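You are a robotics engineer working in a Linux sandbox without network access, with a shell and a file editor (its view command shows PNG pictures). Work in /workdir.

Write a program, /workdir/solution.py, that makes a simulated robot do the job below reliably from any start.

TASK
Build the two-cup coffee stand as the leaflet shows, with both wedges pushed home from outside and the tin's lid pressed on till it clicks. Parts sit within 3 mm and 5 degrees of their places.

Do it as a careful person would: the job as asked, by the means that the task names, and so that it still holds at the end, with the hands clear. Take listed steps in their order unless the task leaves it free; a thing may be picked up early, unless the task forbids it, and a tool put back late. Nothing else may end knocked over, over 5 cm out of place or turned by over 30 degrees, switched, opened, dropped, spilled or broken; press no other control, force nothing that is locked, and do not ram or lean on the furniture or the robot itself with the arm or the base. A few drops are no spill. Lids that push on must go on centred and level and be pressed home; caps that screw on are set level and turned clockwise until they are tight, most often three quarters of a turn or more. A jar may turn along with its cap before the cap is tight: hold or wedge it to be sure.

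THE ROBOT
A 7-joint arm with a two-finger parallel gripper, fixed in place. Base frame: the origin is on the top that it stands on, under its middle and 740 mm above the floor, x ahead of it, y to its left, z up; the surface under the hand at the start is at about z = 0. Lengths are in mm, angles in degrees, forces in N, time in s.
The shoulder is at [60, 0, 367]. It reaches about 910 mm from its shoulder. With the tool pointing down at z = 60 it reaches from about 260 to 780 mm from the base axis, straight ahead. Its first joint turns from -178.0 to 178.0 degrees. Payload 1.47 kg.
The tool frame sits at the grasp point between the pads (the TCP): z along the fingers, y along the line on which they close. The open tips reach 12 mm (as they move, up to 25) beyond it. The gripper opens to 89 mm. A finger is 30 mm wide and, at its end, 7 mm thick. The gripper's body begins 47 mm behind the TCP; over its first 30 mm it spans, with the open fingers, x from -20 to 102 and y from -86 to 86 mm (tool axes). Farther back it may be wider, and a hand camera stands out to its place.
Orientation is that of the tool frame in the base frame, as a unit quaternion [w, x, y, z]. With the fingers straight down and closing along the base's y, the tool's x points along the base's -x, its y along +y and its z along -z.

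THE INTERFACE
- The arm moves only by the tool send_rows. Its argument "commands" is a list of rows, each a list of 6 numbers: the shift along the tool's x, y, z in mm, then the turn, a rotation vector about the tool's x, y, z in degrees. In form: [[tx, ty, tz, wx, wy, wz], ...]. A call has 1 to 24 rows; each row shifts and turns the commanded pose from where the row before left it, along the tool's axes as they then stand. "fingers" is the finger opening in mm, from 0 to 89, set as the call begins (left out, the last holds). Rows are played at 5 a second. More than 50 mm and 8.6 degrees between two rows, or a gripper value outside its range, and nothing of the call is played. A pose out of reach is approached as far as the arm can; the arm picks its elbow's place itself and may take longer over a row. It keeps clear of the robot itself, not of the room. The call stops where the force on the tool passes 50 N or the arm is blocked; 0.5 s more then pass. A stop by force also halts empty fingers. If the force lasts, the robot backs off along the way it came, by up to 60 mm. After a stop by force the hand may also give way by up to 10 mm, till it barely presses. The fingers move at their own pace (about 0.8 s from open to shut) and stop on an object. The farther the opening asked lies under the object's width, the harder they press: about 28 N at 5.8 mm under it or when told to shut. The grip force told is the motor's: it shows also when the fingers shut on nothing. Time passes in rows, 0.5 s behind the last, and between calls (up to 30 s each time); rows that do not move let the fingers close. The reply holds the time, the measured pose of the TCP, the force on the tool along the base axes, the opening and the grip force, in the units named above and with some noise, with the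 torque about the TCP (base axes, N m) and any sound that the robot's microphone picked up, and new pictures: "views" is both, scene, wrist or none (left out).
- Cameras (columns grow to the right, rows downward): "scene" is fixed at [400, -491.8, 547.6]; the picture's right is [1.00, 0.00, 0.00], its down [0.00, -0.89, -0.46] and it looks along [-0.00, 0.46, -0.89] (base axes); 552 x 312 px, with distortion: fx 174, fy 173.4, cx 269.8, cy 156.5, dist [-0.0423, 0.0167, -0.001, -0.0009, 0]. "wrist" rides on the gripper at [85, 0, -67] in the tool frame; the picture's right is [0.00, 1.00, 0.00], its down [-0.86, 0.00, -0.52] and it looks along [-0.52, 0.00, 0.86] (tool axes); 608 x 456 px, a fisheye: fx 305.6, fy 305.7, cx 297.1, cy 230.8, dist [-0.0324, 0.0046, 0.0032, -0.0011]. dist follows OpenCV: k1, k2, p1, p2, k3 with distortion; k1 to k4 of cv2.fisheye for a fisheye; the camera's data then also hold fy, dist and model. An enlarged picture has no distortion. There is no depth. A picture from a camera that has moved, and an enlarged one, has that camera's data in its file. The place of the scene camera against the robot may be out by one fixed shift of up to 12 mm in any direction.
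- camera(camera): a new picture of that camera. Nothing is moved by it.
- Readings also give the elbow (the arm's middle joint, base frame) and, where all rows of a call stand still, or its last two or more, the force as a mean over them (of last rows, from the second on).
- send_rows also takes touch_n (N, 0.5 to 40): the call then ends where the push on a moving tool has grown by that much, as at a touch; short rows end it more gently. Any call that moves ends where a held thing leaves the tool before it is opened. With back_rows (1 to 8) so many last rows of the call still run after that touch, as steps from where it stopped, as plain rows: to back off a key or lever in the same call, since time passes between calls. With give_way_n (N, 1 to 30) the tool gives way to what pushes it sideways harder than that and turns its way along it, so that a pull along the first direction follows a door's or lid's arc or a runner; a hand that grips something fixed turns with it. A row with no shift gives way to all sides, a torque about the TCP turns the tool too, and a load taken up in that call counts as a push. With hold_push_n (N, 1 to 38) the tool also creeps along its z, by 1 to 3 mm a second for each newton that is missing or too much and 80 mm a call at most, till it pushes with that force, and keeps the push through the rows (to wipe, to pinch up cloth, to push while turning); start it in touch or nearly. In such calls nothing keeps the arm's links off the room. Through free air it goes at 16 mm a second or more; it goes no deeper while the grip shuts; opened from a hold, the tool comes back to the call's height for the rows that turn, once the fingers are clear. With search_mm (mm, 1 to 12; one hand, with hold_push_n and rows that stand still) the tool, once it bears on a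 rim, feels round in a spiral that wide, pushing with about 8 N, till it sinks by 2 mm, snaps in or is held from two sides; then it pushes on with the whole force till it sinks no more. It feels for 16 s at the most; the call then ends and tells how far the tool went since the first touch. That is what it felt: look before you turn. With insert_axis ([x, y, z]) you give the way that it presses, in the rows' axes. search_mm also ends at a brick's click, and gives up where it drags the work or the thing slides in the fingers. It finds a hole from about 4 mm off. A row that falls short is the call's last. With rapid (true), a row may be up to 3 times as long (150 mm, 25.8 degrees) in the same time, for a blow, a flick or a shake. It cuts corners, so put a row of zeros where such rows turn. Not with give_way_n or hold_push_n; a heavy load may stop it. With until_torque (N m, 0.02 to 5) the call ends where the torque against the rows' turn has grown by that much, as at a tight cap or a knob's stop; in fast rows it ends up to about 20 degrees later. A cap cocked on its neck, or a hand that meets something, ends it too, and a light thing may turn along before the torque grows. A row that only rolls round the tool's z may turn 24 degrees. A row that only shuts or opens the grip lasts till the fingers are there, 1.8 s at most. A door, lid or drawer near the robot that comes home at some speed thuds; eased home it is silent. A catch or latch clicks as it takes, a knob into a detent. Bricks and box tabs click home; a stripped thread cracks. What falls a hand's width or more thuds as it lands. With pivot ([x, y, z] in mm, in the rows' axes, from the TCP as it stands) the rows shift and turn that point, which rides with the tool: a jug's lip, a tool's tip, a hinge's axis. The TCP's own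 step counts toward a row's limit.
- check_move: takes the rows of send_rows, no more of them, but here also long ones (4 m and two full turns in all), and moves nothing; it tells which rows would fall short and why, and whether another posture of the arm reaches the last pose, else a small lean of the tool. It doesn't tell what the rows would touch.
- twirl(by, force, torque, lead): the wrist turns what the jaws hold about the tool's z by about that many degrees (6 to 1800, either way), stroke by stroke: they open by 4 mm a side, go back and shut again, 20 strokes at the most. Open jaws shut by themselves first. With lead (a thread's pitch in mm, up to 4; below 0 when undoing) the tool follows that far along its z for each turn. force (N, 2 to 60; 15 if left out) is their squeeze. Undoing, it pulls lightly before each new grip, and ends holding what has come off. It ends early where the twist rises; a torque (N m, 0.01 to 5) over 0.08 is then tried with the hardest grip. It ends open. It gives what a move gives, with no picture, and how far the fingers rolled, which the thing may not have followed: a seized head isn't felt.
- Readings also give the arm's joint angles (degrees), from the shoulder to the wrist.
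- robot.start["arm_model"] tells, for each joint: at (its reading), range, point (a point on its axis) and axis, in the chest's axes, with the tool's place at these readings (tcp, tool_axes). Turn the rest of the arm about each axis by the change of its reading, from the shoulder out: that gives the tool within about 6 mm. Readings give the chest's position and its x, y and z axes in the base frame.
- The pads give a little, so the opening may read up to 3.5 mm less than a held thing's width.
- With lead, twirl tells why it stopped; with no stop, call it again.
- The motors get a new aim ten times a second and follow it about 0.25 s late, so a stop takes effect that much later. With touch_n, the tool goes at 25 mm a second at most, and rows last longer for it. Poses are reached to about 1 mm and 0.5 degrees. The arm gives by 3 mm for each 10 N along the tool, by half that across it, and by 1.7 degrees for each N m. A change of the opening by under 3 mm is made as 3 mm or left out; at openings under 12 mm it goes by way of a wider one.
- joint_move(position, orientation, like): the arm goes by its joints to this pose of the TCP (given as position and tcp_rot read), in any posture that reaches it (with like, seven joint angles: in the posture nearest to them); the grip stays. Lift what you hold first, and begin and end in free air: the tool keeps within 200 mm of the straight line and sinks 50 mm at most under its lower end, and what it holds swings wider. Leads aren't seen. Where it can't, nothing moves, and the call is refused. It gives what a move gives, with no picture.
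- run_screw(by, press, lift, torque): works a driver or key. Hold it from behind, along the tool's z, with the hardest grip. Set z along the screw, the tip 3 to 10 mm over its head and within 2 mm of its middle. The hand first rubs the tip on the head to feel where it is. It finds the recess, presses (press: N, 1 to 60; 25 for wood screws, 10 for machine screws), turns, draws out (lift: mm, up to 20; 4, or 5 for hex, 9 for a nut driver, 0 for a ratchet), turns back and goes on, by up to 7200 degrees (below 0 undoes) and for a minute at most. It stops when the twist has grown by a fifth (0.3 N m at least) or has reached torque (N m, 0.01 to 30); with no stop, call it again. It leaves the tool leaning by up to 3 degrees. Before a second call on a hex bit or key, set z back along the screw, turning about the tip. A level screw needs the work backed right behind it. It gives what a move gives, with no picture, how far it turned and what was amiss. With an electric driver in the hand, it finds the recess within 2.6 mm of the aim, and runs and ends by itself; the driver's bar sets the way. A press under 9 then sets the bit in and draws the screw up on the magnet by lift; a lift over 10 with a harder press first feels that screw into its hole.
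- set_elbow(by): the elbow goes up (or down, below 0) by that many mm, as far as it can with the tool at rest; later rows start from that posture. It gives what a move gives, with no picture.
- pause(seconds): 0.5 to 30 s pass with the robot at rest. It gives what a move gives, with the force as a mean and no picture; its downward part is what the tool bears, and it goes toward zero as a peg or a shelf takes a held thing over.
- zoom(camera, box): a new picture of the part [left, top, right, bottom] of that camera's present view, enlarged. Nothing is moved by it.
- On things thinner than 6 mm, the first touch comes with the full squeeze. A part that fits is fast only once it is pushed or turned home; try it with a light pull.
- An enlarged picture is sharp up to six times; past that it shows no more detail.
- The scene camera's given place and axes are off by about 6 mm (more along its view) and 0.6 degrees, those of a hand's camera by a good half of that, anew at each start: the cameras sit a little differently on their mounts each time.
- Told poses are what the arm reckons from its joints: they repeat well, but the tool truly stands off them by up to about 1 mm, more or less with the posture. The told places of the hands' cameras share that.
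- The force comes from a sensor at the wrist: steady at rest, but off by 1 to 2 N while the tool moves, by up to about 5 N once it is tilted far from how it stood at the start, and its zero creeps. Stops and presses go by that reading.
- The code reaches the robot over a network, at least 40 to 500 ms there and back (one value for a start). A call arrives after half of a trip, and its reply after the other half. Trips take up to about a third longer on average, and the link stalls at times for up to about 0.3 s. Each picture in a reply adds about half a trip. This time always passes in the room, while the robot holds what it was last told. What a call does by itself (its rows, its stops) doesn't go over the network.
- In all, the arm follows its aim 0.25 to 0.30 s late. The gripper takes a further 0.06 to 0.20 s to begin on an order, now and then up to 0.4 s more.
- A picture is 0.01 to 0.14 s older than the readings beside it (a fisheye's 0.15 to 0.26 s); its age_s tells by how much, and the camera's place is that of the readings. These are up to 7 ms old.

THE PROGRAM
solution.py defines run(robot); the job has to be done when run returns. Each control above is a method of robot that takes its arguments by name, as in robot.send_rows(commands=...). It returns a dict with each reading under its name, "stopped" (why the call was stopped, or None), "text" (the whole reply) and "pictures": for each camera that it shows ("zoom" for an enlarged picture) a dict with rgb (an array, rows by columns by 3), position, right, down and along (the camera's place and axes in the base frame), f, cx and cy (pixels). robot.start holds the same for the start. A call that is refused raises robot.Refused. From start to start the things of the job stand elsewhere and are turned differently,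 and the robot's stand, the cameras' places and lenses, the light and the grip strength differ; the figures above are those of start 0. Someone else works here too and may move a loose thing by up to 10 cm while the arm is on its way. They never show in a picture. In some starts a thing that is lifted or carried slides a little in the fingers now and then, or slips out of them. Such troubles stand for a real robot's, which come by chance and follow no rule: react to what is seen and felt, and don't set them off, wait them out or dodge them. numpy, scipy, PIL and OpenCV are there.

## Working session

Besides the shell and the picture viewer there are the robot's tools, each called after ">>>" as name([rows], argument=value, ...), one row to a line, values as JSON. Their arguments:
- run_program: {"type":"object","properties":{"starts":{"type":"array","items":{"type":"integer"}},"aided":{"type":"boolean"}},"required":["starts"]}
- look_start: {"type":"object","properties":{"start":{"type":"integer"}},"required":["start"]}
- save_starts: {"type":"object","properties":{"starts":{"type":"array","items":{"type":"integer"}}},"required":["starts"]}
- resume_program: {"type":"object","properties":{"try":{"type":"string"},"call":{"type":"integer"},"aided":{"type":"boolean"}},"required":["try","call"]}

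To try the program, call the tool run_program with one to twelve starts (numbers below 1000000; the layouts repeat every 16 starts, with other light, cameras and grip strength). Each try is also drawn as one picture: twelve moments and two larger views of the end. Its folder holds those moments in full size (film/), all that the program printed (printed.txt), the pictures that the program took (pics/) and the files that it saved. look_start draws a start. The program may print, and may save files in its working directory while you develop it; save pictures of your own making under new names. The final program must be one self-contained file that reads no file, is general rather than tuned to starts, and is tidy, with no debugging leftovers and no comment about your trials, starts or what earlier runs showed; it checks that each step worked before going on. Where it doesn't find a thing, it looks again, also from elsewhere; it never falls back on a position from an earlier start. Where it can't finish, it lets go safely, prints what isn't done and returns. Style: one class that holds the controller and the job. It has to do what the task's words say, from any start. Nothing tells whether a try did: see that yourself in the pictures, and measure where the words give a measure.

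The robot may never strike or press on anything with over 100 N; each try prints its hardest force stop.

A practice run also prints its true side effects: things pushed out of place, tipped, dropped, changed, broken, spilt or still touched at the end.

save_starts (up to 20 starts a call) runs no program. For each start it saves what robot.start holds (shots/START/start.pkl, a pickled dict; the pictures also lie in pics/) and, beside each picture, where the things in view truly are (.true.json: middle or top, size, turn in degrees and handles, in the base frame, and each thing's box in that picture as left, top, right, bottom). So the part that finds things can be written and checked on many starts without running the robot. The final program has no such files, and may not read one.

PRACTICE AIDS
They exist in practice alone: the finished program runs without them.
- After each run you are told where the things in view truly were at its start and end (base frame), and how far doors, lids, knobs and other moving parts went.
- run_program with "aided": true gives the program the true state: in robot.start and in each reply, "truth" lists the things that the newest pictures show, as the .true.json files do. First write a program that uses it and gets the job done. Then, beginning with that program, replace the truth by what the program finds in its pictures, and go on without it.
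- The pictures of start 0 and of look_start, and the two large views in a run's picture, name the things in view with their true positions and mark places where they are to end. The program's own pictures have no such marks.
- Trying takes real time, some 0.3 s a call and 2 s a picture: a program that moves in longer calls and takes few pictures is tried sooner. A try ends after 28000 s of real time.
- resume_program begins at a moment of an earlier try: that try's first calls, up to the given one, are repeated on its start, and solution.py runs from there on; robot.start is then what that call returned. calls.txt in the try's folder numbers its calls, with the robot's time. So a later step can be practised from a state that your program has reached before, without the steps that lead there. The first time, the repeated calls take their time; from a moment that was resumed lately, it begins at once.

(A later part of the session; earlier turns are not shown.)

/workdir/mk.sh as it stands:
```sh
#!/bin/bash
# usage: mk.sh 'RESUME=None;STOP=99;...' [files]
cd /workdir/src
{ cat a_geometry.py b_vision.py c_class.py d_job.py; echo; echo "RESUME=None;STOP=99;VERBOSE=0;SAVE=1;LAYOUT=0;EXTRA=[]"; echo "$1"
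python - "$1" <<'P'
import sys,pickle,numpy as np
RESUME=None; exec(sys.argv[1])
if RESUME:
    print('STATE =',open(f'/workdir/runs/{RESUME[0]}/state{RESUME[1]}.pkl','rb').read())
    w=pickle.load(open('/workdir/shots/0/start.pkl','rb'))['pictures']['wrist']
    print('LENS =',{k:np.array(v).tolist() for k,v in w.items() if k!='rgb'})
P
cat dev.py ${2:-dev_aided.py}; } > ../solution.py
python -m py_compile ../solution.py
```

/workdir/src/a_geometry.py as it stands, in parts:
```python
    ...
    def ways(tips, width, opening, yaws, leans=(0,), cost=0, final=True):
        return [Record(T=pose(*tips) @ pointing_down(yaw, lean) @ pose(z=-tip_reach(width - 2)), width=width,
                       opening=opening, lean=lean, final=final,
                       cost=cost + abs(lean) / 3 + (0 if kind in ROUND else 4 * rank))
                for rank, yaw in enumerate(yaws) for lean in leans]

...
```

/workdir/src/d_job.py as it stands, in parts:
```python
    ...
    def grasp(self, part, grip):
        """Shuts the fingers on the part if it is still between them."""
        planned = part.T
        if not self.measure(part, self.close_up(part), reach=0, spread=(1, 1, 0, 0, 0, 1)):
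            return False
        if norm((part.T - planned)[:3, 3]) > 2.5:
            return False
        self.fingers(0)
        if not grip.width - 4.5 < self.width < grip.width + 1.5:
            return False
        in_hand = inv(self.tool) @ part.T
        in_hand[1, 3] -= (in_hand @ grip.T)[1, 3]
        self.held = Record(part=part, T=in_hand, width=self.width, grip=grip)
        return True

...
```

```bash
cd /workdir && ls runs/015_start0 | head -30; cut -c1-220 runs/015_start0/printed.txt | head -150
```

```text
calls.txt
f056scoop.jpg
f056scoop.pkl
f057scoop.jpg
f057scoop.pkl
f058scoop.jpg
f058scoop.pkl
f059base.jpg
f059base.pkl
f060scoop.jpg
f060scoop.pkl
f061scoop.jpg
f061scoop.pkl
f062lid.jpg
f062lid.pkl
f063lid.jpg
f063lid.pkl
f064lid.jpg
f064lid.pkl
f065tin.jpg
f065tin.pkl
f066lid.jpg
f066lid.pkl
f067lid.jpg
f067lid.pkl
f068upright.jpg
f068upright.pkl
f069upright.jpg
f069upright.pkl
f070upright.jpg
== 6 scoop: call 229 t 326.5 cpu 0
 grip scoop #0 lean 0 yaw 90 spin 0 room 25.0
 v56 scoop ok 1.00 at [445.14 -17.65   5.    -0.15  -0.    -0.  ] d [ 0.24 -0.65 -0.   -0.   -0.   -0.15] (0.1s)
 v57 scoop ok 1.00 at [445.03 -17.72   5.    -0.22  -0.    -0.  ] d [-0.11 -0.07  0.   -0.    0.   -0.07] (0.0s)
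 v58 held scoop ok 0.99 at [ 355.57 -376.34   74.19   -0.04   -0.05    0.88] d [ 0.31 -0.39  0.48  0.05 -0.02  0.88] (0.1s)
 v59 base ok 0.90 at [ 314.94 -250.94   27.8    -0.01   -0.      0.  ] d [ 0.11 -0.22  0.    0.    0.    0.01] (0.0s)
 v60 held scoop ok 0.99 at [ 355.79 -377.65   42.86   -0.22   -0.15    0.11] d [ 0.53 -0.97  0.3   0.18  0.02  0.12] (0.1s)
  before press [ 0.23 -0.15  0.66 -0.21 -0.07  0.19] (6,) {}
   #254 t364.0 send_ {'touch_n': 6} p[357.4, -376.7, 118.4] F[-0.2, 0.3, 0.5] w16.7/28.0 q[-43, 22, -9, 127, 5, 31, 35] stopped in row 4: the force on the tool changed by as much as was asked; th 
  after press [ 0.23 -0.65  0.56 -0.21 -0.07  0.19]
 v61 scoop ok 0.98 at [ 354.99 -377.38    9.74   -0.29    0.01   -0.16] d [ 0.09 -0.43 -0.06 -0.16  0.01 -0.28] (0.1s)
== 7 lid: call 260 t 370.8 cpu 1
 grip lid #4 lean 0 yaw 56 spin 90 room 25.0
 v62 lid ok 0.94 at [ 132.75 -265.58    0.     -4.05   -0.      0.  ] d [-0.21 -0.6   0.    0.   -0.   -0.05] (0.1s)
 v63 lid ok 0.93 at [ 132.82 -265.99    0.     -4.05   -0.      0.  ] d [ 0.1 -0.4  0.   0.  -0.   0. ] (0.0s)
 v64 held lid ok 0.99 at [ 290.46 -376.29  126.91   90.11   -0.2     0.  ] d [-0.26 -0.31  0.19  0.02  0.    0.1 ] (0.1s)
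 v65 tin ok 0.94 at [ 291.14 -376.73   20.31   30.09    0.18    0.42] d [ 0.62 -0.03  0.   -0.    0.    0.  ] (0.0s)
 v66 held lid ok 0.98 at [ 290.71 -376.78   96.34   90.1    -0.18   -0.  ] d [ 0.13 -0.23 -0.13 -0.02  0.   -0.01] (0.1s)
   #283 t400.8 send_ {'touch_n': 4} p[291.1, -377.3, 115.3] F[0.2, -0.1, 1.0] w19.2/27.7 q[-57, 18, -2, 135, 2, 28, -30] stopped in row 7: the force on the tool changed by as much as was asked; th 
  before press [ 0.3  -0.25  1.94 90.12 -0.18 -0.  ] (38,) {}
   #284 t403.6 send_ {'touch_n': 38} p[291.5, -377.7, 112.8] F[-0.1, 0.4, 1.6] w19.2/27.7 q[-56, 18, -2, 134, 2, 27, -30] stopped in row 11: the force on the tool changed by as much as was asked; t {'heard': 'snap'}
  after press [ 0.7  -0.65 -0.56 90.12 -0.18 -0.  ]
 v67 lid ok 0.97 at [ 290.6  -377.05   76.22   89.99   -0.03    0.06] d [-0.05  0.9  -0.09  0.06 -0.03  0.  ] (0.1s)
== 8 upright: call 290 t 410.7 cpu 2
 grip upright #0 lean 0 yaw -180 spin 0 room 23.7
 v68 upright ok 0.96 at [440.81 129.64  22.5    0.06   0.     0.  ] d [ 0.81 -0.36 -0.    0.    0.    0.06] (0.2s)
 v69 upright ok 0.94 at [440.36 130.12  22.5    0.15   0.     0.  ] d [-0.45  0.48 -0.    0.    0.    0.08] (0.0s)
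 v70 held upright ok 0.94 at [ 336.2  -315.84   89.08    0.14    0.18    0.15] d [-0.41  0.59  0.08  0.15  0.01  0.18] (0.3s)
 v71 base ok 0.96 at [ 314.89 -250.46   27.8    -0.01   -0.      0.  ] d [-0.04  0.48  0.    0.    0.    0.01] (0.0s)
 v72 held upright ok 0.94 at [ 336.82 -315.41   58.56    0.1    -0.03    0.21] d [-0.32 -0.24  0.02  0.07  0.04 -0.2 ] (0.3s)
  before press [ 0.44 -0.25 -1.15  0.11 -0.03  0.21] (20,) {}
   #314 t447.7 send_ {'touch_n': 20} p[329.6, -317.7, 222.6] F[-0.4, 0.1, 0.7] w18.1/28.1 q[-47, -1, -3, 137, 0, 45, -50] stopped in row 8: the force on the tool changed by as much as was asked; th 
  after press [ 0.25 -0.68 -1.66 -0.01  0.09  0.44]
 v73 upright ok 0.96 at [ 335.41 -315.06   27.     -0.09    0.7     0.04] d [-1.48  0.4  -0.8   0.04  0.7  -0.08] (0.2s)
== 9 upright: call 320 t 454.7 cpu 4
 grip upright #0 lean 0 yaw -180 spin 0 room 25.0
 v74 upright ok 0.97 at [440.53 194.52  22.5    0.13   0.     0.  ] d [ 0.53 -0.48 -0.    0.    0.    0.13] (0.2s)
 v75 upright ok 0.91 at [440.3  195.23  22.5    0.19   0.     0.  ] d [-0.24  0.71 -0.    0.    0.    0.07] (0.0s)
 v76 held upright ok 0.95 at [ 336.86 -114.88   88.54    0.19    0.04    0.04] d [ 0.01  0.35  0.06  0.04  0.01 -0.08] (0.2s)
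 v77 base ok 0.99 at [ 315.02 -250.51   27.8    -0.03    0.      0.  ] d [ 0.13 -0.06  0.   -0.    0.   -0.02] (0.0s)
 v78 held upright ok 0.94 at [ 336.85 -114.82   58.53    0.09    0.16    0.18] d [ 0.17 -0.6  -0.16  0.14  0.1   0.12] (0.2s)
  before press [ 0.26 -0.29 -1.26  0.11  0.04  0.18] (20,) {}
   #343 t488.1 send_ {'touch_n': 20} p[330.1, -116.3, 222.7] F[0.1, -0.5, 0.2] w18.1/28.0 q[-21, -26, -2, 160, -1, 46, -22] stopped in row 8: the force on the tool changed by as much as was asked; th 
  after press [ 1.85 -0.68 -0.94  0.12 -0.07  0.07]
 v79 upright ok 0.97 at [ 336.59 -115.21   27.22    0.1     0.26   -0.06] d [-0.49  0.31 -0.58 -0.06  0.26  0.13] (0.2s)
== 10 rail: call 349 t 495.6 cpu 5
 grip rail #0 lean 0 yaw -90 spin 0 room 17.8
 v80 rail ok 0.99 at [375.2   95.54  12.    -0.05   0.    -0.  ] d [ 0.2   0.54 -0.   -0.    0.   -0.05] (0.2s)
 v81 rail ok 1.00 at [374.65  95.63  12.    -0.08  -0.    -0.  ] d [-0.55  0.09  0.   -0.   -0.   -0.03] (0.0s)
 v82 held rail ok 0.95 at [ 353.25 -215.07  234.44    0.08    0.08   -0.37] d [ 0.16  0.15  0.02 -0.   -0.16  0.29] (0.2s)
 v83 held rail ok 0.99 at [ 352.58 -215.23  202.69    0.1     0.04    0.35] d [ 0.04  0.19  0.21 -0.04 -0.02 -0.24] (0.2s)
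  before press [-0.32 -0.15 -1.37  0.21  0.04 -0.13] (15,) {}
   #372 t529.6 send_ {'touch_n': 15} p[353.5, -186.9, 193.5] F[-0.6, 0.6, 1.4] w8.0/27.8 q[-32, -10, 0, 152, 0, 38, -122] stopped in row 6: the force on the tool changed by as much as was asked; th 
  after press [ 0.29 -0.55 -1.17  0.21  0.04 -0.13]
 v84 rail ok 0.98 at [ 352.78 -214.9   140.95    0.04   -0.03    0.35] d [-0.25  0.63 -0.36  0.35 -0.03  0.07] (0.2s)
== 11 board: call 378 t 536.6 cpu 6
 grip board #2 lean 25 yaw 167 spin None room 25.0
 v85 board ok 0.80 at [227.03  74.84  -0.   -13.21  -0.    -0.  ] d [ 1.04  0.08 -0.   -0.   -0.   -0.21] (0.4s)
 v86 board ok 0.84 at [227.28  74.64  -0.   -13.29  -0.    -0.  ] d [ 0.29 -0.14 -0.   -0.    0.   -0.08] (0.1s)
 grip board #2 lean 25 yaw 167 spin None room 25.0
 v87 board ok 0.80 at [233.47  71.72  -0.   -13.18  -0.    -0.  ] d [ 6.69 -1.42 -0.   -0.   -0.    0.11] (0.4s)
 grip board #2 lean 25 yaw 167 spin None room 25.0
 v88 board ok 0.76 at [233.6   72.12  -0.   -13.15  -0.    -0.  ] d [ 0.04  0.41 -0.   -0.   -0.    0.04] (0.4s)
 v89 board ok 0.84 at [233.8   71.82  -0.   -13.28  -0.    -0.  ] d [ 0.26 -0.24 -0.   -0.   -0.   -0.13] (0.1s)
 grip board #2 lean 25 yaw 167 spin None room 25.0
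 v90 board ok 0.75 at [239.22  69.56  -0.   -13.    -0.    -0.  ] d [ 5.8  -0.95 -0.   -0.   -0.    0.28] (0.4s)
 v91 board ok 0.82 at [239.48  69.49  -0.   -13.21  -0.    -0.  ] d [ 0.27 -0.   -0.   -0.   -0.   -0.21] (0.1s)
 grip board #2 lean 25 yaw 167 spin None room 25.0
 v92 board ok 0.88 at [246.89  66.74  -0.   -12.89  -0.    -0.  ] d [ 7.84 -0.99 -0.    0.   -0.    0.32] (0.4s)
 grip board #2 lean 25 yaw 167 spin None room 24.0
 v93 board ok 0.75 at [246.84  66.49  -0.   -12.89  -0.    -0.  ] d [ 0.   -0.25 -0.   -0.   -0.   -0.  ] (0.4s)
 v94 board ok 0.82 at [247.35  66.58  -0.   -12.9   -0.    -0.  ] d [ 0.47  0.2  -0.    0.   -0.   -0.02] (0.1s)
Traceback (most recent call last):
  File "solution.py", line 1143, in run
    try: d.build()
         ~~~~~~~^^
  File "solution.py", line 1132, in build
    else: self.install(kind, place)
          ~~~~~~~~~~~~^^^^^^^^^^^^^
  File "solution.py", line 971, in install
    grip = self.pick(part)
  File "solution.py", line 824, in pick
    raise RuntimeError(f"the {part.kind} could not be taken")
RuntimeError: the board could not be taken
```

```bash
cd /workdir && cat src/a_geometry.py
```

```text
"""Builds the two-cup coffee stand.

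Every part is found by its colour, then measured by fitting its edges to enlarged pictures of the wrist camera,
which is first calibrated on the stand's base. A part is measured again in the hand, felt into its seat, and
checked in a last picture. Lengths are in mm, angles in degrees; poses are 4 x 4 matrices in the base frame.
"""
from functools import lru_cache
from types import SimpleNamespace as Record

import cv2
import numpy as np
from numpy.linalg import inv, norm
from scipy.ndimage import gaussian_filter1d
from scipy.spatial import ConvexHull
from scipy.spatial.transform import Rotation


# ---------------------------------------------------------------- poses

def pose(x=0, y=0, z=0, yaw=0, pitch=0, roll=0):
    T = np.eye(4)
    T[:3, :3] = Rotation.from_euler("ZYX", [yaw, pitch, roll], degrees=True).as_matrix()
    T[:3, 3] = x, y, z
    return T


def twist(six):
    """The pose made of a shift and a rotation vector."""
    T = np.eye(4)
    T[:3, :3] = Rotation.from_rotvec(six[3:], degrees=True).as_matrix()
    T[:3, 3] = six[:3]
    return T


def untwist(T):
    return np.r_[T[:3, 3], Rotation.from_matrix(T[:3, :3]).as_rotvec(degrees=True)]


def apply(T, points):
    return np.asarray(points, float) @ T[:3, :3].T + T[:3, 3]


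def shifted(T, by):
    T = T.copy()
    T[:3, 3] += by
    return T


def raised(T, by):
    return shifted(T, [0, 0, by])


def between(A, B, share):
    return A @ twist(share * untwist(inv(A) @ B))


def yaw_of(T):
    return np.degrees(np.arctan2(T[1, 0], T[0, 0]))


def tilt_of(T):
    return np.degrees(np.arccos(np.clip(T[2, 2], -1, 1)))


def wrap(angle):
    return (angle + 180) % 360 - 180


def unit(vectors):
    return vectors / (norm(vectors, axis=-1, keepdims=True) + 1e-12)


def pointing_down(yaw, lean=0):
    """The tool's attitude: camera towards yaw + 180, wrist leaning towards the camera's side."""
    return pose(yaw=yaw, pitch=-lean) @ np.diag([-1., 1., -1., 1.])


def rows_along(start, goal, pace):
    """The rows of send_rows for a straight move."""
    step = untwist(inv(start) @ goal)
    count = int(max(1, np.ceil(norm(step[:3]) / pace), np.ceil(norm(step[3:]) / 8)))
    stops = [between(start, goal, i / count) for i in range(count + 1)]
    return [untwist(inv(a) @ b).tolist() for a, b in zip(stops, stops[1:])]


# ---------------------------------------------------------------- shapes

def ring(radius, z, x=0, y=0, sides=48):
    angles = np.arange(sides) * 2 * np.pi / sides
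    return np.c_[x + radius * np.cos(angles), y + radius * np.sin(angles), np.full(sides, z)]


def lathe(*profile, sides=48):
    return np.vstack([ring(radius, z, sides=sides) for radius, z in profile])


def rect(x0, x1, y0, y1, z, chamfer=0):
    c = chamfer
    corners = [(x0 + c, y0), (x1 - c, y0), (x1, y0 + c), (x1, y1 - c), (x1 - c, y1), (x0 + c, y1), (x0, y1 - c),
               (x0, y0 + c)]
    return np.array([(x, y, z) for x, y in corners[::1 if chamfer else 2]], float)


def box(x0, x1, y0, y1, z0, z1, chamfer=0):
    return np.vstack([rect(x0, x1, y0, y1, z0, chamfer), rect(x0, x1, y0, y1, z1, chamfer)])


def prism(profile, half_width):
    return np.array([(x, side * half_width, z) for x, z in profile for side in (-1, 1)], float)


def depth_outside(points, planes):
    return (points @ planes[:, :3].T + planes[:, 3]).max(axis=1)


def solid(pieces, rims=(), step=1.5):
    """A shape of convex pieces and rims of holes, with points along its edges and the faces that meet there."""
    edges, planes = [], []
    for owner, corners in enumerate(pieces):
        hull = ConvexHull(corners)
        planes.append(np.unique(hull.equations.round(4), axis=0))
        normals = hull.equations[:, :3]
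        for face, (triangle, neighbours) in enumerate(zip(hull.simplices, hull.neighbors)):
            for opposite, other in enumerate(neighbours):
                if other > face and normals[face] @ normals[other] < 0.9999:
                    a, b = corners[np.delete(triangle, opposite)]
                    edges.append([*a, *b, *normals[face], *normals[other], owner])
    for rim in rims:
        up = unit(np.cross(rim[0] - rim.mean(0), rim[1] - rim.mean(0)))
        edges += [[*a, *b, *up, *unit(np.cross(up, b - a)), -1] for a, b in zip(rim, np.roll(rim, -1, 0))]
    edges = np.array(edges)
    counts = np.maximum(1, np.round(norm(edges[:, 3:6] - edges[:, :3], axis=1) / step)).astype(int)
    share = np.concatenate([(np.arange(n) + 0.5) / n for n in counts])[:, None]
    edges = np.repeat(edges, counts, axis=0)
    points = edges[:, :3] * (1 - share) + edges[:, 3:6] * share
    keep = np.ones(len(points), bool)
    for owner, piece in enumerate(planes):
        keep &= np.isin(edges[:, 12], (owner, -1)) | (depth_outside(points, piece) > 0.2)
    edges, corners = edges[keep], np.vstack(pieces)
    middle = (corners.min(0) + corners.max(0)) / 2
    return Record(points=points[keep], along=unit(edges[:, 3:6] - edges[:, :3]), face=edges[:, 6:9],
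                  other_face=edges[:, 9:12], rim=edges[:, 12] < 0, planes=planes, pieces=pieces, corners=corners,
                  middle=middle, radius=norm(corners - middle, axis=1).max())


def hidden(points, eye, planes, margin):
    """Which points the convex piece, grown by margin, hides from the eye."""
    slope = (eye - points) @ planes[:, :3].T
    cut = (margin - points @ planes[:, :3].T - planes[:, 3]) / np.where(np.abs(slope) < 1e-9, 1e-9, slope)
    return np.where(slope < 0, cut, 0).max(1).clip(min=0) < np.where(slope >= 0, cut, 1).min(1).clip(max=1)


def gap(shape_a, A, shape_b, B, enough):
    """About how far two shapes are apart, up to enough."""
    least = enough
    if norm(apply(A, shape_a.middle) - apply(B, shape_b.middle)) > shape_a.radius + shape_b.radius + enough:
        return least
    for one, other, T in ((shape_a, shape_b, inv(B) @ A), (shape_b, shape_a, inv(A) @ B)):
        points = apply(T, one.points[::1 + len(one.points) // 700])
        for corners, planes in zip(other.pieces, other.planes):
            near = points[((points > corners.min(0) - least) & (points < corners.max(0) + least)).all(1)]
            if len(near):
                least = min(least, depth_outside(near, planes).min())
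    return least


def tip_reach(opening):
    """How far the finger tips stand beyond the TCP."""
    return 55 * np.sqrt(1 - (0.645 - (89 - opening) / 110) ** 2) - 29.6


@lru_cache(None)
def hand_shape(opening, with_camera=True):
    tip, y = tip_reach(opening), opening / 2
    linkage = [(y + 2, tip - 42), (y + 16, tip - 42), (y + 43, tip - 72), (y + 43, tip - 86), (30, -95), (20, -55)]
    finger = [box(-15, 15, y, y + 7, tip - 42, tip), box(-9, 9, y + 7, y + 12.5, tip - 45, tip - 10),
              prism(linkage, 13)[:, [1, 0, 2]]]
    pieces = finger + [piece * [1, -1, 1] for piece in finger]
    pieces.append(np.vstack([rect(-23, 23, -51, 51, -49), rect(-36, 36, -54, 54, -150), rect(-38, 38, -38, 38, -170)]))
    if with_camera:
        pieces += [prism([(36, -135), (36, -115), (72, -78), (92, -62), (104, -72), (112, -95), (90, -108)], 16),
                   box(-62, -33, -22, 22, -128, -84), lathe((46, -170), (46, -295), sides=12)]
    return solid(pieces, step=5)


# The parts' own axes are those they have on the stand: x to its back, z up.
def base_shape():
    rims = [ring(36.5, 0, -18, y) for y in (-10, 80)] + [rect(4.4, 39.6, y - 9.6, y + 9.6, 0) for y in (-65, 135)]
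    return solid([box(-67.5, 67.5, -165, 165, -25, 0, 8)], rims + [ring(28.2, 0, -24, -126), ring(5.8, 0, 40, -126, 24)])


def board_shape():
    rims = [ring(26.5, 14, -15.5, y) for y in (-45, 45)] + [rect(1, 30, y - 9.6, y + 9.6, 14) for y in (-100, 100)]
    return solid([box(-57.5, 57.5, -130, 130, 0, 14, 7)], rims + [rect(35, 42, -20.5, 20.5, 14)])


def upright_shape():
    pieces = [box(-17, 17, -9, 9, -16, 0), prism([(-29, 0), (-29, 23), (-17, 51.5), (29, 51.5), (29, 0)], 9),
              box(-17, 29, -9, 9, 51.5, 107), prism([(-17, 107), (-29, 137), (-29, 161.5), (11.5, 161.5), (11.5, 107)], 9),
              box(11.5, 20.6, -9, 9, 107, 133.4), box(20.6, 29, -9, 9, 107, 161.5),
              np.vstack([box(-23, 5, -9, 9, 161.5, 199), rect(-20.5, 2.5, -6.5, 6.5, 203)])]
    hole = np.array([(-14.6, 9, 174.3), (-14.6, 9, 189.3), (-3.6, 9, 189.3), (-3.6, 9, 174.3)])
    return solid(pieces, [hole, hole[::-1] * [1, -1, 1]])


def crest_shape():
    arc = [(45 * np.cos(a), 7.4 + 39.7 * np.sin(a)) for a in np.linspace(0, np.pi, 15)]
    return solid([prism([(-45, 0), (45, 0)] + arc, 3)[:, [1, 0, 2]], box(-3, 3, -20, 20, -12, 0)])


def sock_shape():
    handle = np.vstack([ring(r, x, 9, 0, 16) for r, x in ((4, -40), (6, -43), (6, -77), (4, -80))])[:, [2, 1, 0]]
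    return solid([lathe((27, 0), (27, 3), (24, 4.5)), handle], [ring(19.4, 4.5)])


SHAPES = {
    "base": base_shape(),
    "dish": solid([lathe((34, 0), (35, 15))], [ring(31.9, 15)]),
    "cup": solid([lathe((27.5, 0), (28, 58)), box(-49, -28, -3, 3, 18, 48)], [ring(24.9, 58)]),
    "tin": solid([lathe((27, 0), (27, 62))], [ring(23.9, 62)]),
    "scoop": solid([lathe((5, 0), (5, 81), sides=24),
                    lathe((17, -4.9), (15, 5.1), (7.9, 11.2), sides=32)[:, [2, 1, 0]] + [0, 0, 97.6]]),
    "lid": solid([lathe((28, 6), (28, 10.2)), lathe((8, 10.2), (10.1, 26.2), (3, 28), sides=24),
                  lathe((23, 0), (23.5, 6))]),
    "upright": upright_shape(),
    "rail": solid([box(-4, 4, -126, 126, 20, 48), box(-4, 4, -90.5, 90.5, 0, 20), box(-4, 4, 109.5, 126, 0, 20),
                   box(-4, 4, -126, -109.5, 0, 20)]),
    "board": board_shape(),
    "wedge": solid([box(-16, 0, -7, 7, 0, 24), np.vstack([prism([(0, 0), (0, 12.7), (29.1, 0), (29.1, 9.6)], 5.1),
                                                          prism([(36.2, 0), (36.2, 7.1)], 3)])], step=1),
    "crest": crest_shape(),
    "collar": solid([lathe((30, 12), (30, 21)), lathe((24.7, 0), (26, 12))], [ring(22.9, 21)]),
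    "sock": sock_shape(),
    "parts rack": solid([box(-20, 100, -140, 140, -12, 10)], step=5),
    "sock rack": solid([box(-35, 35, -100, 100, -110, 0)], step=5),
    "robot": solid([box(-142, 152, -142, 232, 62, 112), box(-110, 110, -100, 190, 0, 62),
                    lathe((70, 112), (70, 430), sides=16) + [60, 0, 0]], step=8),
}
ROUND = ("dish", "tin", "lid", "collar")
BASE_TOP = 27.8
SHOULDER = np.array([60., 0., 367.])

# Each part's kind and its place, seen from the middle of the base's top, in the leaflet's order.
STEPS = [
    ("dish", pose(-18, 80, -3.3)), ("dish", pose(-18, -10, -3.3)),
    ("cup", pose(-18, 80, -0.2)), ("cup", pose(-18, -10, -0.2)),
    ("tin", pose(-24, -126, -8)),
    ("scoop", pose(40, -126, -18)), ("lid", pose(-24, -126, 48)),
    ("upright", pose(22, -65, 0)), ("upright", pose(22, 135, 0)),
    ("rail", pose(38, 35, 113.5)),
    ("board", pose(-2.5, 35, 161.5)),
    ("wedge", pose(12.9, 146, 175.5, -90)), ("wedge", pose(12.9, -76, 175.5, 90)),
    ("crest", pose(36, 35, 175.5)),
    ("collar", pose(-18, 80, 163.5)), ("collar", pose(-18, -10, 163.5)),
    ("sock", pose(-18, 80, 184.5)), ("sock", pose(-18, -10, 184.5)),
]

# How a kind goes in: from what height over its seat, below what height nothing can catch it any more,
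# the height of its leading end in its own axes, and the push that sends it home.
FITS = {
    "dish": Record(depth=3.5, inside=1.8, lead=0, push=4),
    "cup": Record(depth=12, inside=5, lead=0, push=4),
    "tin": Record(depth=8, inside=5, lead=0, push=8),
    "scoop": Record(depth=18, inside=14, lead=0, push=6),
    "lid": Record(depth=6, inside=4.5, lead=0, push=38),
    "upright": Record(depth=16, inside=12, lead=-16, push=20),
    "rail": Record(depth=48, inside=22, lead=10, push=15),
    "board": Record(depth=42, inside=30, lead=0, push=15),
    "crest": Record(depth=12, inside=8, lead=-12, push=15),
    "collar": Record(depth=12, inside=7, lead=0, push=15),
    "sock": Record(depth=92, inside=10, lead=0, push=4),
}
SEARCH = [(0, 0), (0, 0)] + [spot[:2] for radius, sides in ((0.8, 6), (1.6, 10)) for spot in ring(radius, 0, sides=sides)]


def grips_for(kind):
    """The ways to hold a kind, best first. Those that are not final serve only to fetch it to a better spot."""
    def ways(tips, width, opening, yaws, leans=(0,), cost=0, final=True):
        return [Record(T=pose(*tips) @ pointing_down(yaw, lean) @ pose(z=-tip_reach(width - 2)), width=width,
                       opening=opening, lean=lean, final=final,
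                       cost=cost + abs(lean) / 3 + (0 if kind in ROUND else 4 * rank))
                for rank, yaw in enumerate(yaws) for lean in leans]

    around = range(0, 360, 15)
    steep = (20, -20, 30, -30, 40, -40, 50, -50)
    if kind == "dish":
        grips = ways((0, 0, 7), 70, 84, around) + ways((0, 0, 8), 70, 84, around, (-15, 15, -25, 25), 30, False)
    elif kind == "cup":
        grips = ways((0, 0, 30), 56, 72, (0, 180), (0, 15, -15, 30, -30))
    elif kind == "tin":
        grips = ways((0, 0, 32), 54, 72, around, (0, 15, -15, 30, -30))
    elif kind == "scoop":
        grips = ways((3.1, 0, 84), 16, 32, (90, -90))
    elif kind == "lid":
        grips = ways((0, 0, 12), 20, 36, around) + ways((0, 0, 18), 20, 36, around, (20, -20, 30, -30), 30, False)
    elif kind == "upright":
        grips = ways((-9, 0, 170), 18, 36, (180, 0))
    elif kind == "rail":
        grips = ways((0, 30, 28), 8, 26, (-90,)) + ways((0, -30, 28), 8, 26, (90,))
    elif kind == "board":
        grips = ways((-15.5, 0, 2), 46, 60, (180, 0)) + ways((-15.5, 0, 8.5), 46, 60, (180, 0), (25, -25), 30, False)
    elif kind == "wedge":
        grips = (ways((-8, 0, 14.5), 16, 30, (90, -90)) + ways((-8, 0, 15), 14, 30, (0, 180), (0,) + steep, 30, False)
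                 + ways((-8, 0, 18), 16, 30, (90, -90), steep[:4], 36, False)
                 + ways((16, 0, 12), 10, 26, (180,), (30, 40), 45, False)
                 + ways((16, 0, 14), 10, 26, (0,), (-40, -52), 45, False))
    elif kind == "crest":
        grips = ways((0, 0, 22), 6, 24, (90, -90))
    elif kind == "collar":
        grips = ways((0, 0, 13), 60, 76, around) + ways((0, 0, 12), 60, 76, around, (-15, 15, -25, 25, -32, 32), 30, False)
    else:
        grips = ways((-58, 0, 0), 12, 30, (180, 0), (0, -15, 15, -25, 25))
    return sorted(grips, key=lambda grip: grip.cost)
```

```bash
cd /workdir && cat src/dev.py src/dev_aided.py; cat sheet.py; tail -30 runs/015_start0/calls.txt | cut -c1-200
```

```text
import pickle, os, time, traceback
np.set_printoptions(precision=2, suppress=True, linewidth=220)
NAMES = {"dish": "drip dish", "cup": "enamel cup", "upright": "stand upright", "wedge": "locking wedge", "collar": "brass collar",
         "sock": "flannel coffee sock", "rail": "name rail", "board": "stand top board", "crest": "painted crest", "scoop": "wooden coffee scoop"}


def six(T):
    return np.r_[T[:3, 3], Rotation.from_matrix(T[:3, :3]).as_euler("ZYX", degrees=True)]


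class Spy:
    def __init__(s, robot):
        s.r = robot; s.start = robot.start; s.Refused = robot.Refused; s.n = RESUME[1] if RESUME else 0; s.truth = None

    def __getattr__(s, name):
        def call(**k):
            try: rep = getattr(s.r, name)(**k)
            except s.Refused as e:
                print("   REFUSED", name, str(e)[:150], np.round(k.get("position", 0)), np.round(k.get("like", 0))); raise
            finally: s.n += 1
            if rep.get("truth"): s.truth = rep["truth"]
            extra = {a: b for a, b in rep.items() if a not in ("stopped", "text", "t", "position", "tcp_rot", "force", "moment", "gripper_width", "finger_force", "joint angles", "elbow", "chest position", "chest axes", "pictures", "truth", "mean force", "joints allow a turn about the tool's z of")}
            if name == "check_move":
                if "short" in rep["text"]: print("   check:", rep["text"][:250], list(rep))
            elif "position" in rep and (VERBOSE or rep["stopped"] or extra or "hold_push_n" in k):
                opts = {a: b for a, b in k.items() if a in ("touch_n", "hold_push_n", "search_mm", "fingers")}
                print(f"   #{s.n} t{rep['t']} {name[:5]} {opts} p{rep['position']} F{rep['force']} w{rep['gripper_width']}/{rep['finger_force']} q{np.round(rep['joint angles']).astype(int).tolist()}", (rep["stopped"] or "")[:75], {a: b for a, b in extra.items() if not a.startswith("stopped")} or "")
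            return rep
        return call


class Dev(CoffeeStand):
    count = 0

    def snap(self, *a, **k):
        v = super().snap(*a, **k)
        self.count += 1; v.number = self.count
        if SAVE:
            d = dict(vars(v)); d.pop("log"); d["lens"] = {a: b for a, b in v.lens.items() if a != "rgb"}
            d["rgb"] = cv2.imencode(".jpg", v.rgb[..., ::-1], [cv2.IMWRITE_JPEG_QUALITY, 97, cv2.IMWRITE_JPEG_SAMPLING_FACTOR, cv2.IMWRITE_JPEG_SAMPLING_FACTOR_444])[1]
            d["things"] = [(t.kind, t.T, t.place) for t in self.things]; d["held"] = bool(self.held); d["truth"] = self.robot.truth
            pickle.dump(d, open(f"v{self.count:03d}.pkl", "wb"))
        return v

    def measure(self, part, view, *a, **k):
        was = part.T; t = time.process_time()
        ok = super().measure(part, view, *a, **k)
        T = self.last_fit.T
        rel = k.get("frame") if self.held and self.held.part is part else None
        d = untwist(inv(rel) @ T @ inv(was) @ rel) if rel is not None else untwist(inv(was) @ T)
        print(f" v{view.number} {'held ' if rel is not None else ''}{part.kind} {'ok' if ok else 'MISS'} {self.last_fit.share:.2f} at {six(T)} d {d} ({time.process_time() - t:.1f}s)")
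        if SAVE:
            im = np.ascontiguousarray((255 * (view.rgb / 255.) ** 0.7).astype(np.uint8)[..., ::-1])
            P = outline(part.shape, T, view, self.blockers(part, view))[0]
            for uv in project(view.lens, view.camera, apply(T, P)):
                cv2.circle(im, tuple(int(x * 16) for x in uv), 14, (0, 255, 0) if ok else (255, 0, 255), -1, cv2.LINE_AA, 4)
            cv2.putText(im, f"v{view.number} {part.kind} {self.last_fit.share:.2f}", (5, 22), 0, 0.7, (0, 255, 255), 2)
            cv2.imwrite(f"f{view.number:03d}{part.kind}.jpg", im)
            pickle.dump(dict(kind=part.kind, was=was, T=T, index=[t is part for t in self.things].index(True), a=a, k=k), open(f"f{view.number:03d}{part.kind}.pkl", "wb"))
        return ok

    def choose_grip(self, part, *a, **k):
        g = super().choose_grip(part, *a, **k)
        print(f" grip {part.kind} #{g.number} lean {g.lean} yaw {wrap(yaw_of(part.T @ g.T) + 180):.0f} spin {g.spin} room {self.grip_room(g, part.T @ g.T, self.others(part)):.1f}")
        return g

    def free_spot(self, part, *a):
        t = time.process_time(); T = super().free_spot(part, *a); print(" spot", six(T), round(time.process_time() - t, 1)); return T

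    def calibrate(self):
        super().calibrate(); print(" cal", self.camera_error, six(self.base.T), round(self.last_fit.share, 2))

    def press(self, *a, **k):
        if self.held: print("  before press", six(inv(self.base.T @ self.held.part.place) @ self.held.part.T), a, k)
        r = super().press(*a, **k)
        
        if self.held: print("  after press", six(inv(self.base.T @ self.held.part.place) @ self.held.part.T))
        return r

    def checkpoint(self, name):
        state = {a: b for a, b in vars(self).items() if a not in ("robot", "reply", "fisheye")}
        shapes = [t.shape for t in self.things]
        for t in self.things: t.shape = None
        pickle.dump(state, open(f"state{self.robot.n}.pkl", "wb"))
        for t, s in zip(self.things, shapes): t.shape = s
        print(f"== {name}: call {self.robot.n} t {self.reply['t']} cpu {time.process_time():.0f}")

    def survey(self):
        seen = []
        for p in ((300, -250, 0), (280, 60, 0), (230, -560, 0)):
            self.overlook(np.array(p, float)); self.snap(); seen.append(self.robot.truth)
        L = LAYOUT
        base = self.thing("base", pose(315 + 3, -250 + L - 3, BASE_TOP, 1)); self.base = base; self.things.append(base)
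        self.calibrate()
        found = {}
        for p in ((280, 60, 0), (150, -150, 0), (150, -400, 0), (280, -600, 0)):
            self.overlook(np.array(p, float) + [0, L, 0]); self.snap(); seen.append(self.robot.truth)
            self.snap(np.array(p, float) + [0, L, 0], 110); seen.append(self.robot.truth)
        for tr in seen:
            for t in tr: found[(t["name"], tuple(np.round(t["centre"][:2], -1)))] = t
        print(sorted(k[0] for k in found))
        for t in found.values():
            kind = [k for k in SHAPES if t["name"].split()[-1] == k]
            if not kind or kind[0] == "base": continue
            kind = kind[0]; T = pose(*t["centre"][:2], 0, t["yaw"] + (0 if kind == "wedge" else 90))
            T = T @ pose(*(-SHAPES[kind].middle * [1, 1, 0]))
            T[2, 3] = {"scoop": 5, "upright": 22.5, "rail": 12, "crest": 24.5, "sock": 110}.get(kind, 0)
            self.things.append(self.thing(kind, T, T[2, 3] == 0))
        for kind, xy in EXTRA:
            if not any(t.kind == kind for t in self.things): self.things.append(self.thing(kind, pose(*xy), True))
        self.things += [self.thing("parts rack", pose(375, 95 + L, 12)), self.thing("sock rack", pose(460, -585 + L, 110))]
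        self.map_table()
        print([t.kind for t in self.things])

    def find_again(self, part):
        raise RuntimeError("lost " + part.kind)

    def build(self):
        if RESUME:
            vars(self).update(pickle.loads(STATE))
            for t in self.things: t.shape = SHAPES[t.kind]
        else:
            self.survey(); self.next = 0
        todo = [(k, p) for k, p in STEPS[:2]] + [("clear", None)] + STEPS[2:]
        while self.next < min(len(todo), STOP):
            kind, place = todo[self.next]
            self.fingers(self.width)
            self.checkpoint(f"{self.next} {kind}")
            if kind == "clear": self.clear_wedges()
            else: self.install(kind, place)
            self.next += 1
        self.fingers(self.width)
        self.checkpoint("end")


def run(robot):
    spy = Spy(robot)
    if RESUME:
        spy.start = dict(robot.start, pictures={"wrist": dict(LENS, rgb=np.zeros((456, 608, 3), np.uint8))})
    d = Dev(spy)
    try: d.build()
    except Exception: traceback.print_exc(file=__import__("sys").stdout)
import sys,glob,cv2
from tools import montage
d=glob.glob(f'runs/{int(sys.argv[1]):03d}_*')[0]; fs=[]
for a in sys.argv[2].split(','):
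    if a[0].isdigit():
        lo,hi=(a.split('-')+[a])[:2]
        for n in range(int(lo),int(hi)+1): fs+=sorted(glob.glob(f'{d}/f{n:03d}*.jpg'))
    else: fs+=sorted(glob.glob(f'{d}/f*{a}.jpg'))
montage([cv2.imread(f)[...,::-1] for f in fs],int(sys.argv[3]) if len(sys.argv)>3 else 4,'tmp/a.png',float(sys.argv[4]) if len(sys.argv)>4 else 0.7)
411 587.1 s send_rows
412 588.0 s joint_move
413 589.9 s send_rows
414 590.1 s zoom
415 590.7 s check_move
416 593.9 s send_rows
417 595.8 s send_rows
418 596.0 s zoom
419 598.2 s send_rows
420 600.6 s send_rows
421 601.7 s send_rows
422 603.0 s send_rows
423 604.1 s send_rows
424 606.1 s send_rows
425 607.0 s joint_move
426 608.9 s send_rows
427 609.1 s zoom
428 610.7 s send_rows
429 612.6 s send_rows
430 613.5 s joint_move
431 615.4 s send_rows
432 615.6 s zoom
433 616.2 s check_move
434 619.5 s send_rows
435 621.4 s send_rows
436 621.6 s zoom
437 623.2 s send_rows
438 626.1 s send_rows
439 627.2 s send_rows
440 628.6 s send_rows
```

View /workdir/runs/015_start0/f086board.jpg

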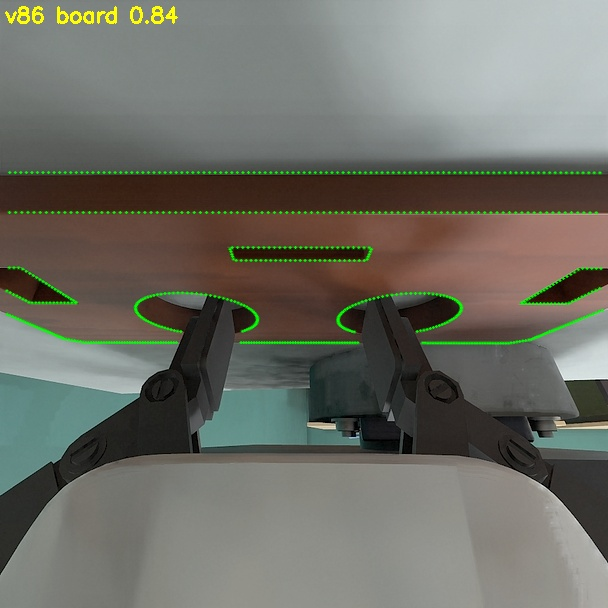

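View /workdir/start0/pics/000_scene.png

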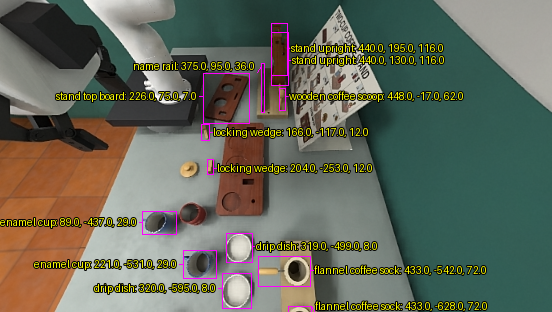

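```bash
cd /workdir && python - <<'E'
import re
s=open('src/a_geometry.py').read()
s=s.replace("""ways((-15.5, 0, 2), 46, 60, (180, 0)) + ways((-15.5, 0, 8.5), 46, 60, (180, 0), (25, -25), 30, False)""",
"""(ways((-15.5, 0, 2), 46, 60, (180, 0)) + ways((-21.5, 0, 8.5), 43, 60, (180,), (25,), 30, False)
                 + ways((-9.5, 0, 8.5), 43, 60, (0,), (25,), 34, False))""")
open('src/a_geometry.py','w').write(s)
s=open('src/d_job.py').read()
s=s.replace("grip.width - 4.5 < self.width < grip.width + 1.5","grip.width - 5.5 < self.width < grip.width + 2.5")
open('src/d_job.py','w').write(s)
E
./mk.sh 'STOP=12;RESUME=("015_start0",378);VERBOSE=1'
```

```text
(no output)
```

>>> resume_program(try="015_start0", call=378, aided=true)

```text
start 0: the program ran to its end; ended at 606 s after 45 calls; force stops 0; side effects: none; picture: runs/016_start0/film.png
truly, at the start (base frame, mm): drip dish middle [319.0, -499.0, 8.0], turned -92.0 degrees; enamel cup middle [89.0, -437.0, 29.0], turned -98.0 degrees; stand upright middle [440.0, 195.0, 116.0], turned -90.0 degrees; locking wedge middle [166.0, -117.0, 12.0], turned -71.0 degrees; brass collar middle [174.0, -677.0, 11.0], turned -53.0 degrees; flannel coffee sock middle [433.0, -542.0, 72.0], turned -90.0 degrees; drip dish middle [320.0, -595.0, 8.0], turned -90.0 degrees; enamel cup middle [221.0, -531.0, 29.0], turned -107.0 degrees; stand upright middle [440.0, 130.0, 116.0], turned -90.0 degrees; locking wedge middle [204.0, -253.0, 12.0], turned 97.0 degrees; brass collar middle [359.0, -718.0, 11.0], turned -63.0 degrees; flannel coffee sock middle [433.0, -628.0, 72.0], turned -90.0 degrees; name rail middle [375.0, 95.0, 36.0], turned -90.0 degrees; stand top board middle [226.0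, 75.0, 7.0], turned -103.0 degrees; painted crest middle [445.0, 55.0, 42.0], turned -90.0 degrees; wooden coffee scoop middle [448.0, -17.0, 62.0], turned -90.0 degrees
truly, at the end (base frame, mm): drip dish middle [298.0, -170.0, 32.0], turned 30.0 degrees; enamel cup middle [287.0, -171.0, 57.0], turned -90.0 degrees; stand upright middle [337.0, -115.0, 120.0], turned -90.0 degrees; locking wedge middle [328.0, -507.0, 12.0], turned -41.0 degrees; brass collar middle [174.0, -677.0, 11.0], turned -53.0 degrees; flannel coffee sock middle [433.0, -542.0, 72.0], turned -90.0 degrees; drip dish middle [298.0, -261.0, 32.0], turned -91.0 degrees; enamel cup middle [286.0, -262.0, 57.0], turned -90.0 degrees; stand upright middle [337.0, -315.0, 120.0], turned -90.0 degrees; locking wedge middle [119.0, -550.0, 12.0], turned 97.0 degrees; brass collar middle [359.0, -718.0, 11.0], turned -63.0 degrees; flannel coffee sock middle [433.0, -628.0, 72.0], turned -90.0 degrees; name rail middle [353.0, -215.0, 164.0], turned -90.0 degrees; stand top board middle [312.0, -216.0, 195.0], turned -90.0 degrees; painted crest middle [445.0, 55.0, 42.0], turned -90.0 degrees; wooden coffee scoop middle [357.0, -377.0, 66.0], turned -90.0 degrees
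d_ {} p[266.9, 98.8, 40.3] F[0.1, -0.3, -2.5] w45.6/27.5 q[27, 14, -3, 173, -5, -7, 32]  
   #406 t581.1 send_ {} p[280.0, 105.7, 100.2] F[0.1, -0.4, -2.9] w45.6/28.1 q[23, -7, 3, 174, 1, 13, 28]  
   #407 t583.0 send_ {} p[280.1, 105.7, 291.7] F[0.0, -0.2, -3.0] w45.6/27.3 q[26, -46, 0, 160, 0, 66, 29]  
   #408 t585.5 joint {} p[296.8, -215.9, 302.3] F[0.1, -0.1, -2.9] w45.6/27.6 q[-41, -28, -2, 148, -1, 61, -42]  
 v89 held board ok 0.95 at [ 313.19 -215.65  274.73    0.29    0.06    0.3 ] d [ 0.37  1.37  0.09  0.2  -0.11 -0.02] (0.4s)
   #410 t588.2 send_ {'touch_n': 4} p[296.3, -215.6, 273.4] F[0.0, -0.3, -2.7] w45.6/27.7 q[-40, -26, -2, 151, -1, 55, -42]  
 v90 held board ok 0.94 at [ 312.73 -215.28  245.42    0.28   -0.06    0.3 ] d [ 0.02  0.45  0.07  0.    0.01 -0.13] (0.4s)
   #412 t589.9 send_ {'touch_n': 6} p[296.0, -215.5, 268.6] F[0.0, -0.4, -2.6] w45.6/27.0 q[-40, -26, -2, 152, -1, 54, -42]  
   #413 t591.0 send_ {'touch_n': 6} p[296.0, -215.6, 265.5] F[0.0, -0.3, -2.7] w45.6/26.9 q[-40, -25, -2, 152, -1, 54, -42]  
   #414 t592.1 send_ {'touch_n': 6} p[296.3, -215.6, 263.5] F[-0.2, -0.1, -2.7] w45.6/27.2 q[-40, -25, -2, 152, -1, 53, -42]  
   #415 t593.3 send_ {'touch_n': 6} p[296.1, -215.8, 261.3] F[0.2, -0.3, -2.8] w45.6/27.4 q[-40, -25, -2, 152, -1, 53, -42]  
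   #416 t597.0 send_ {'touch_n': 4} p[296.2, -216.0, 216.0] F[-0.3, 0.6, -0.7] w45.6/27.6 q[-40, -19, -2, 156, -2, 43, -41]  
  before press [ 0.04 -0.37 -1.32  0.19  0.05 -0.05] (15,) {}
   #417 t598.8 send_ {'touch_n': 15} p[296.3, -216.6, 216.1] F[0.3, 0.0, -2.2] w45.6/26.8 q[-40, -19, -2, 156, -2, 43, -41] stopped in row 6: the force on the tool changed by as much as was asked; th 
  after press [ 0.14 -0.97 -1.22  0.19  0.05 -0.05]
   #418 t600.2 send_ {'fingers': 53.0} p[296.3, -216.8, 216.1] F[0.1, -0.1, 0.1] w53.2/0.0 q[-40, -19, -2, 156, -2, 43, -41]  
   #419 t601.7 send_ {} p[296.1, -216.7, 240.9] F[0.0, -0.2, 0.0] w53.6/0.0 q[-40, -22, -2, 154, -2, 48, -41]  
   #420 t603.0 send_ {'fingers': 60.0} p[296.1, -216.7, 240.8] F[0.1, -0.3, -0.1] w59.7/0.0 q[-40, -22, -2, 154, -2, 48, -41]  
   #421 t604.3 send_ {} p[296.2, -215.7, 296.4] F[-0.2, -0.2, -0.1] w59.7/0.2 q[-40, -28, -2, 148, -2, 59, -41]  
 v91 board ok 0.87 at [ 312.55 -215.73  187.89    0.16    0.21    0.01] d [ 0.01 -0.22 -1.41  0.01  0.21  0.18] (0.4s)
   #423 t606.1 send_ {'fingers': 59.7} p[296.1, -215.7, 296.2] F[-0.2, -0.2, 0.0] w59.7/0.1 q[-40, -28, -2, 148, -2, 59, -41]  
== end: call 423 t 606.1 cpu 3
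```

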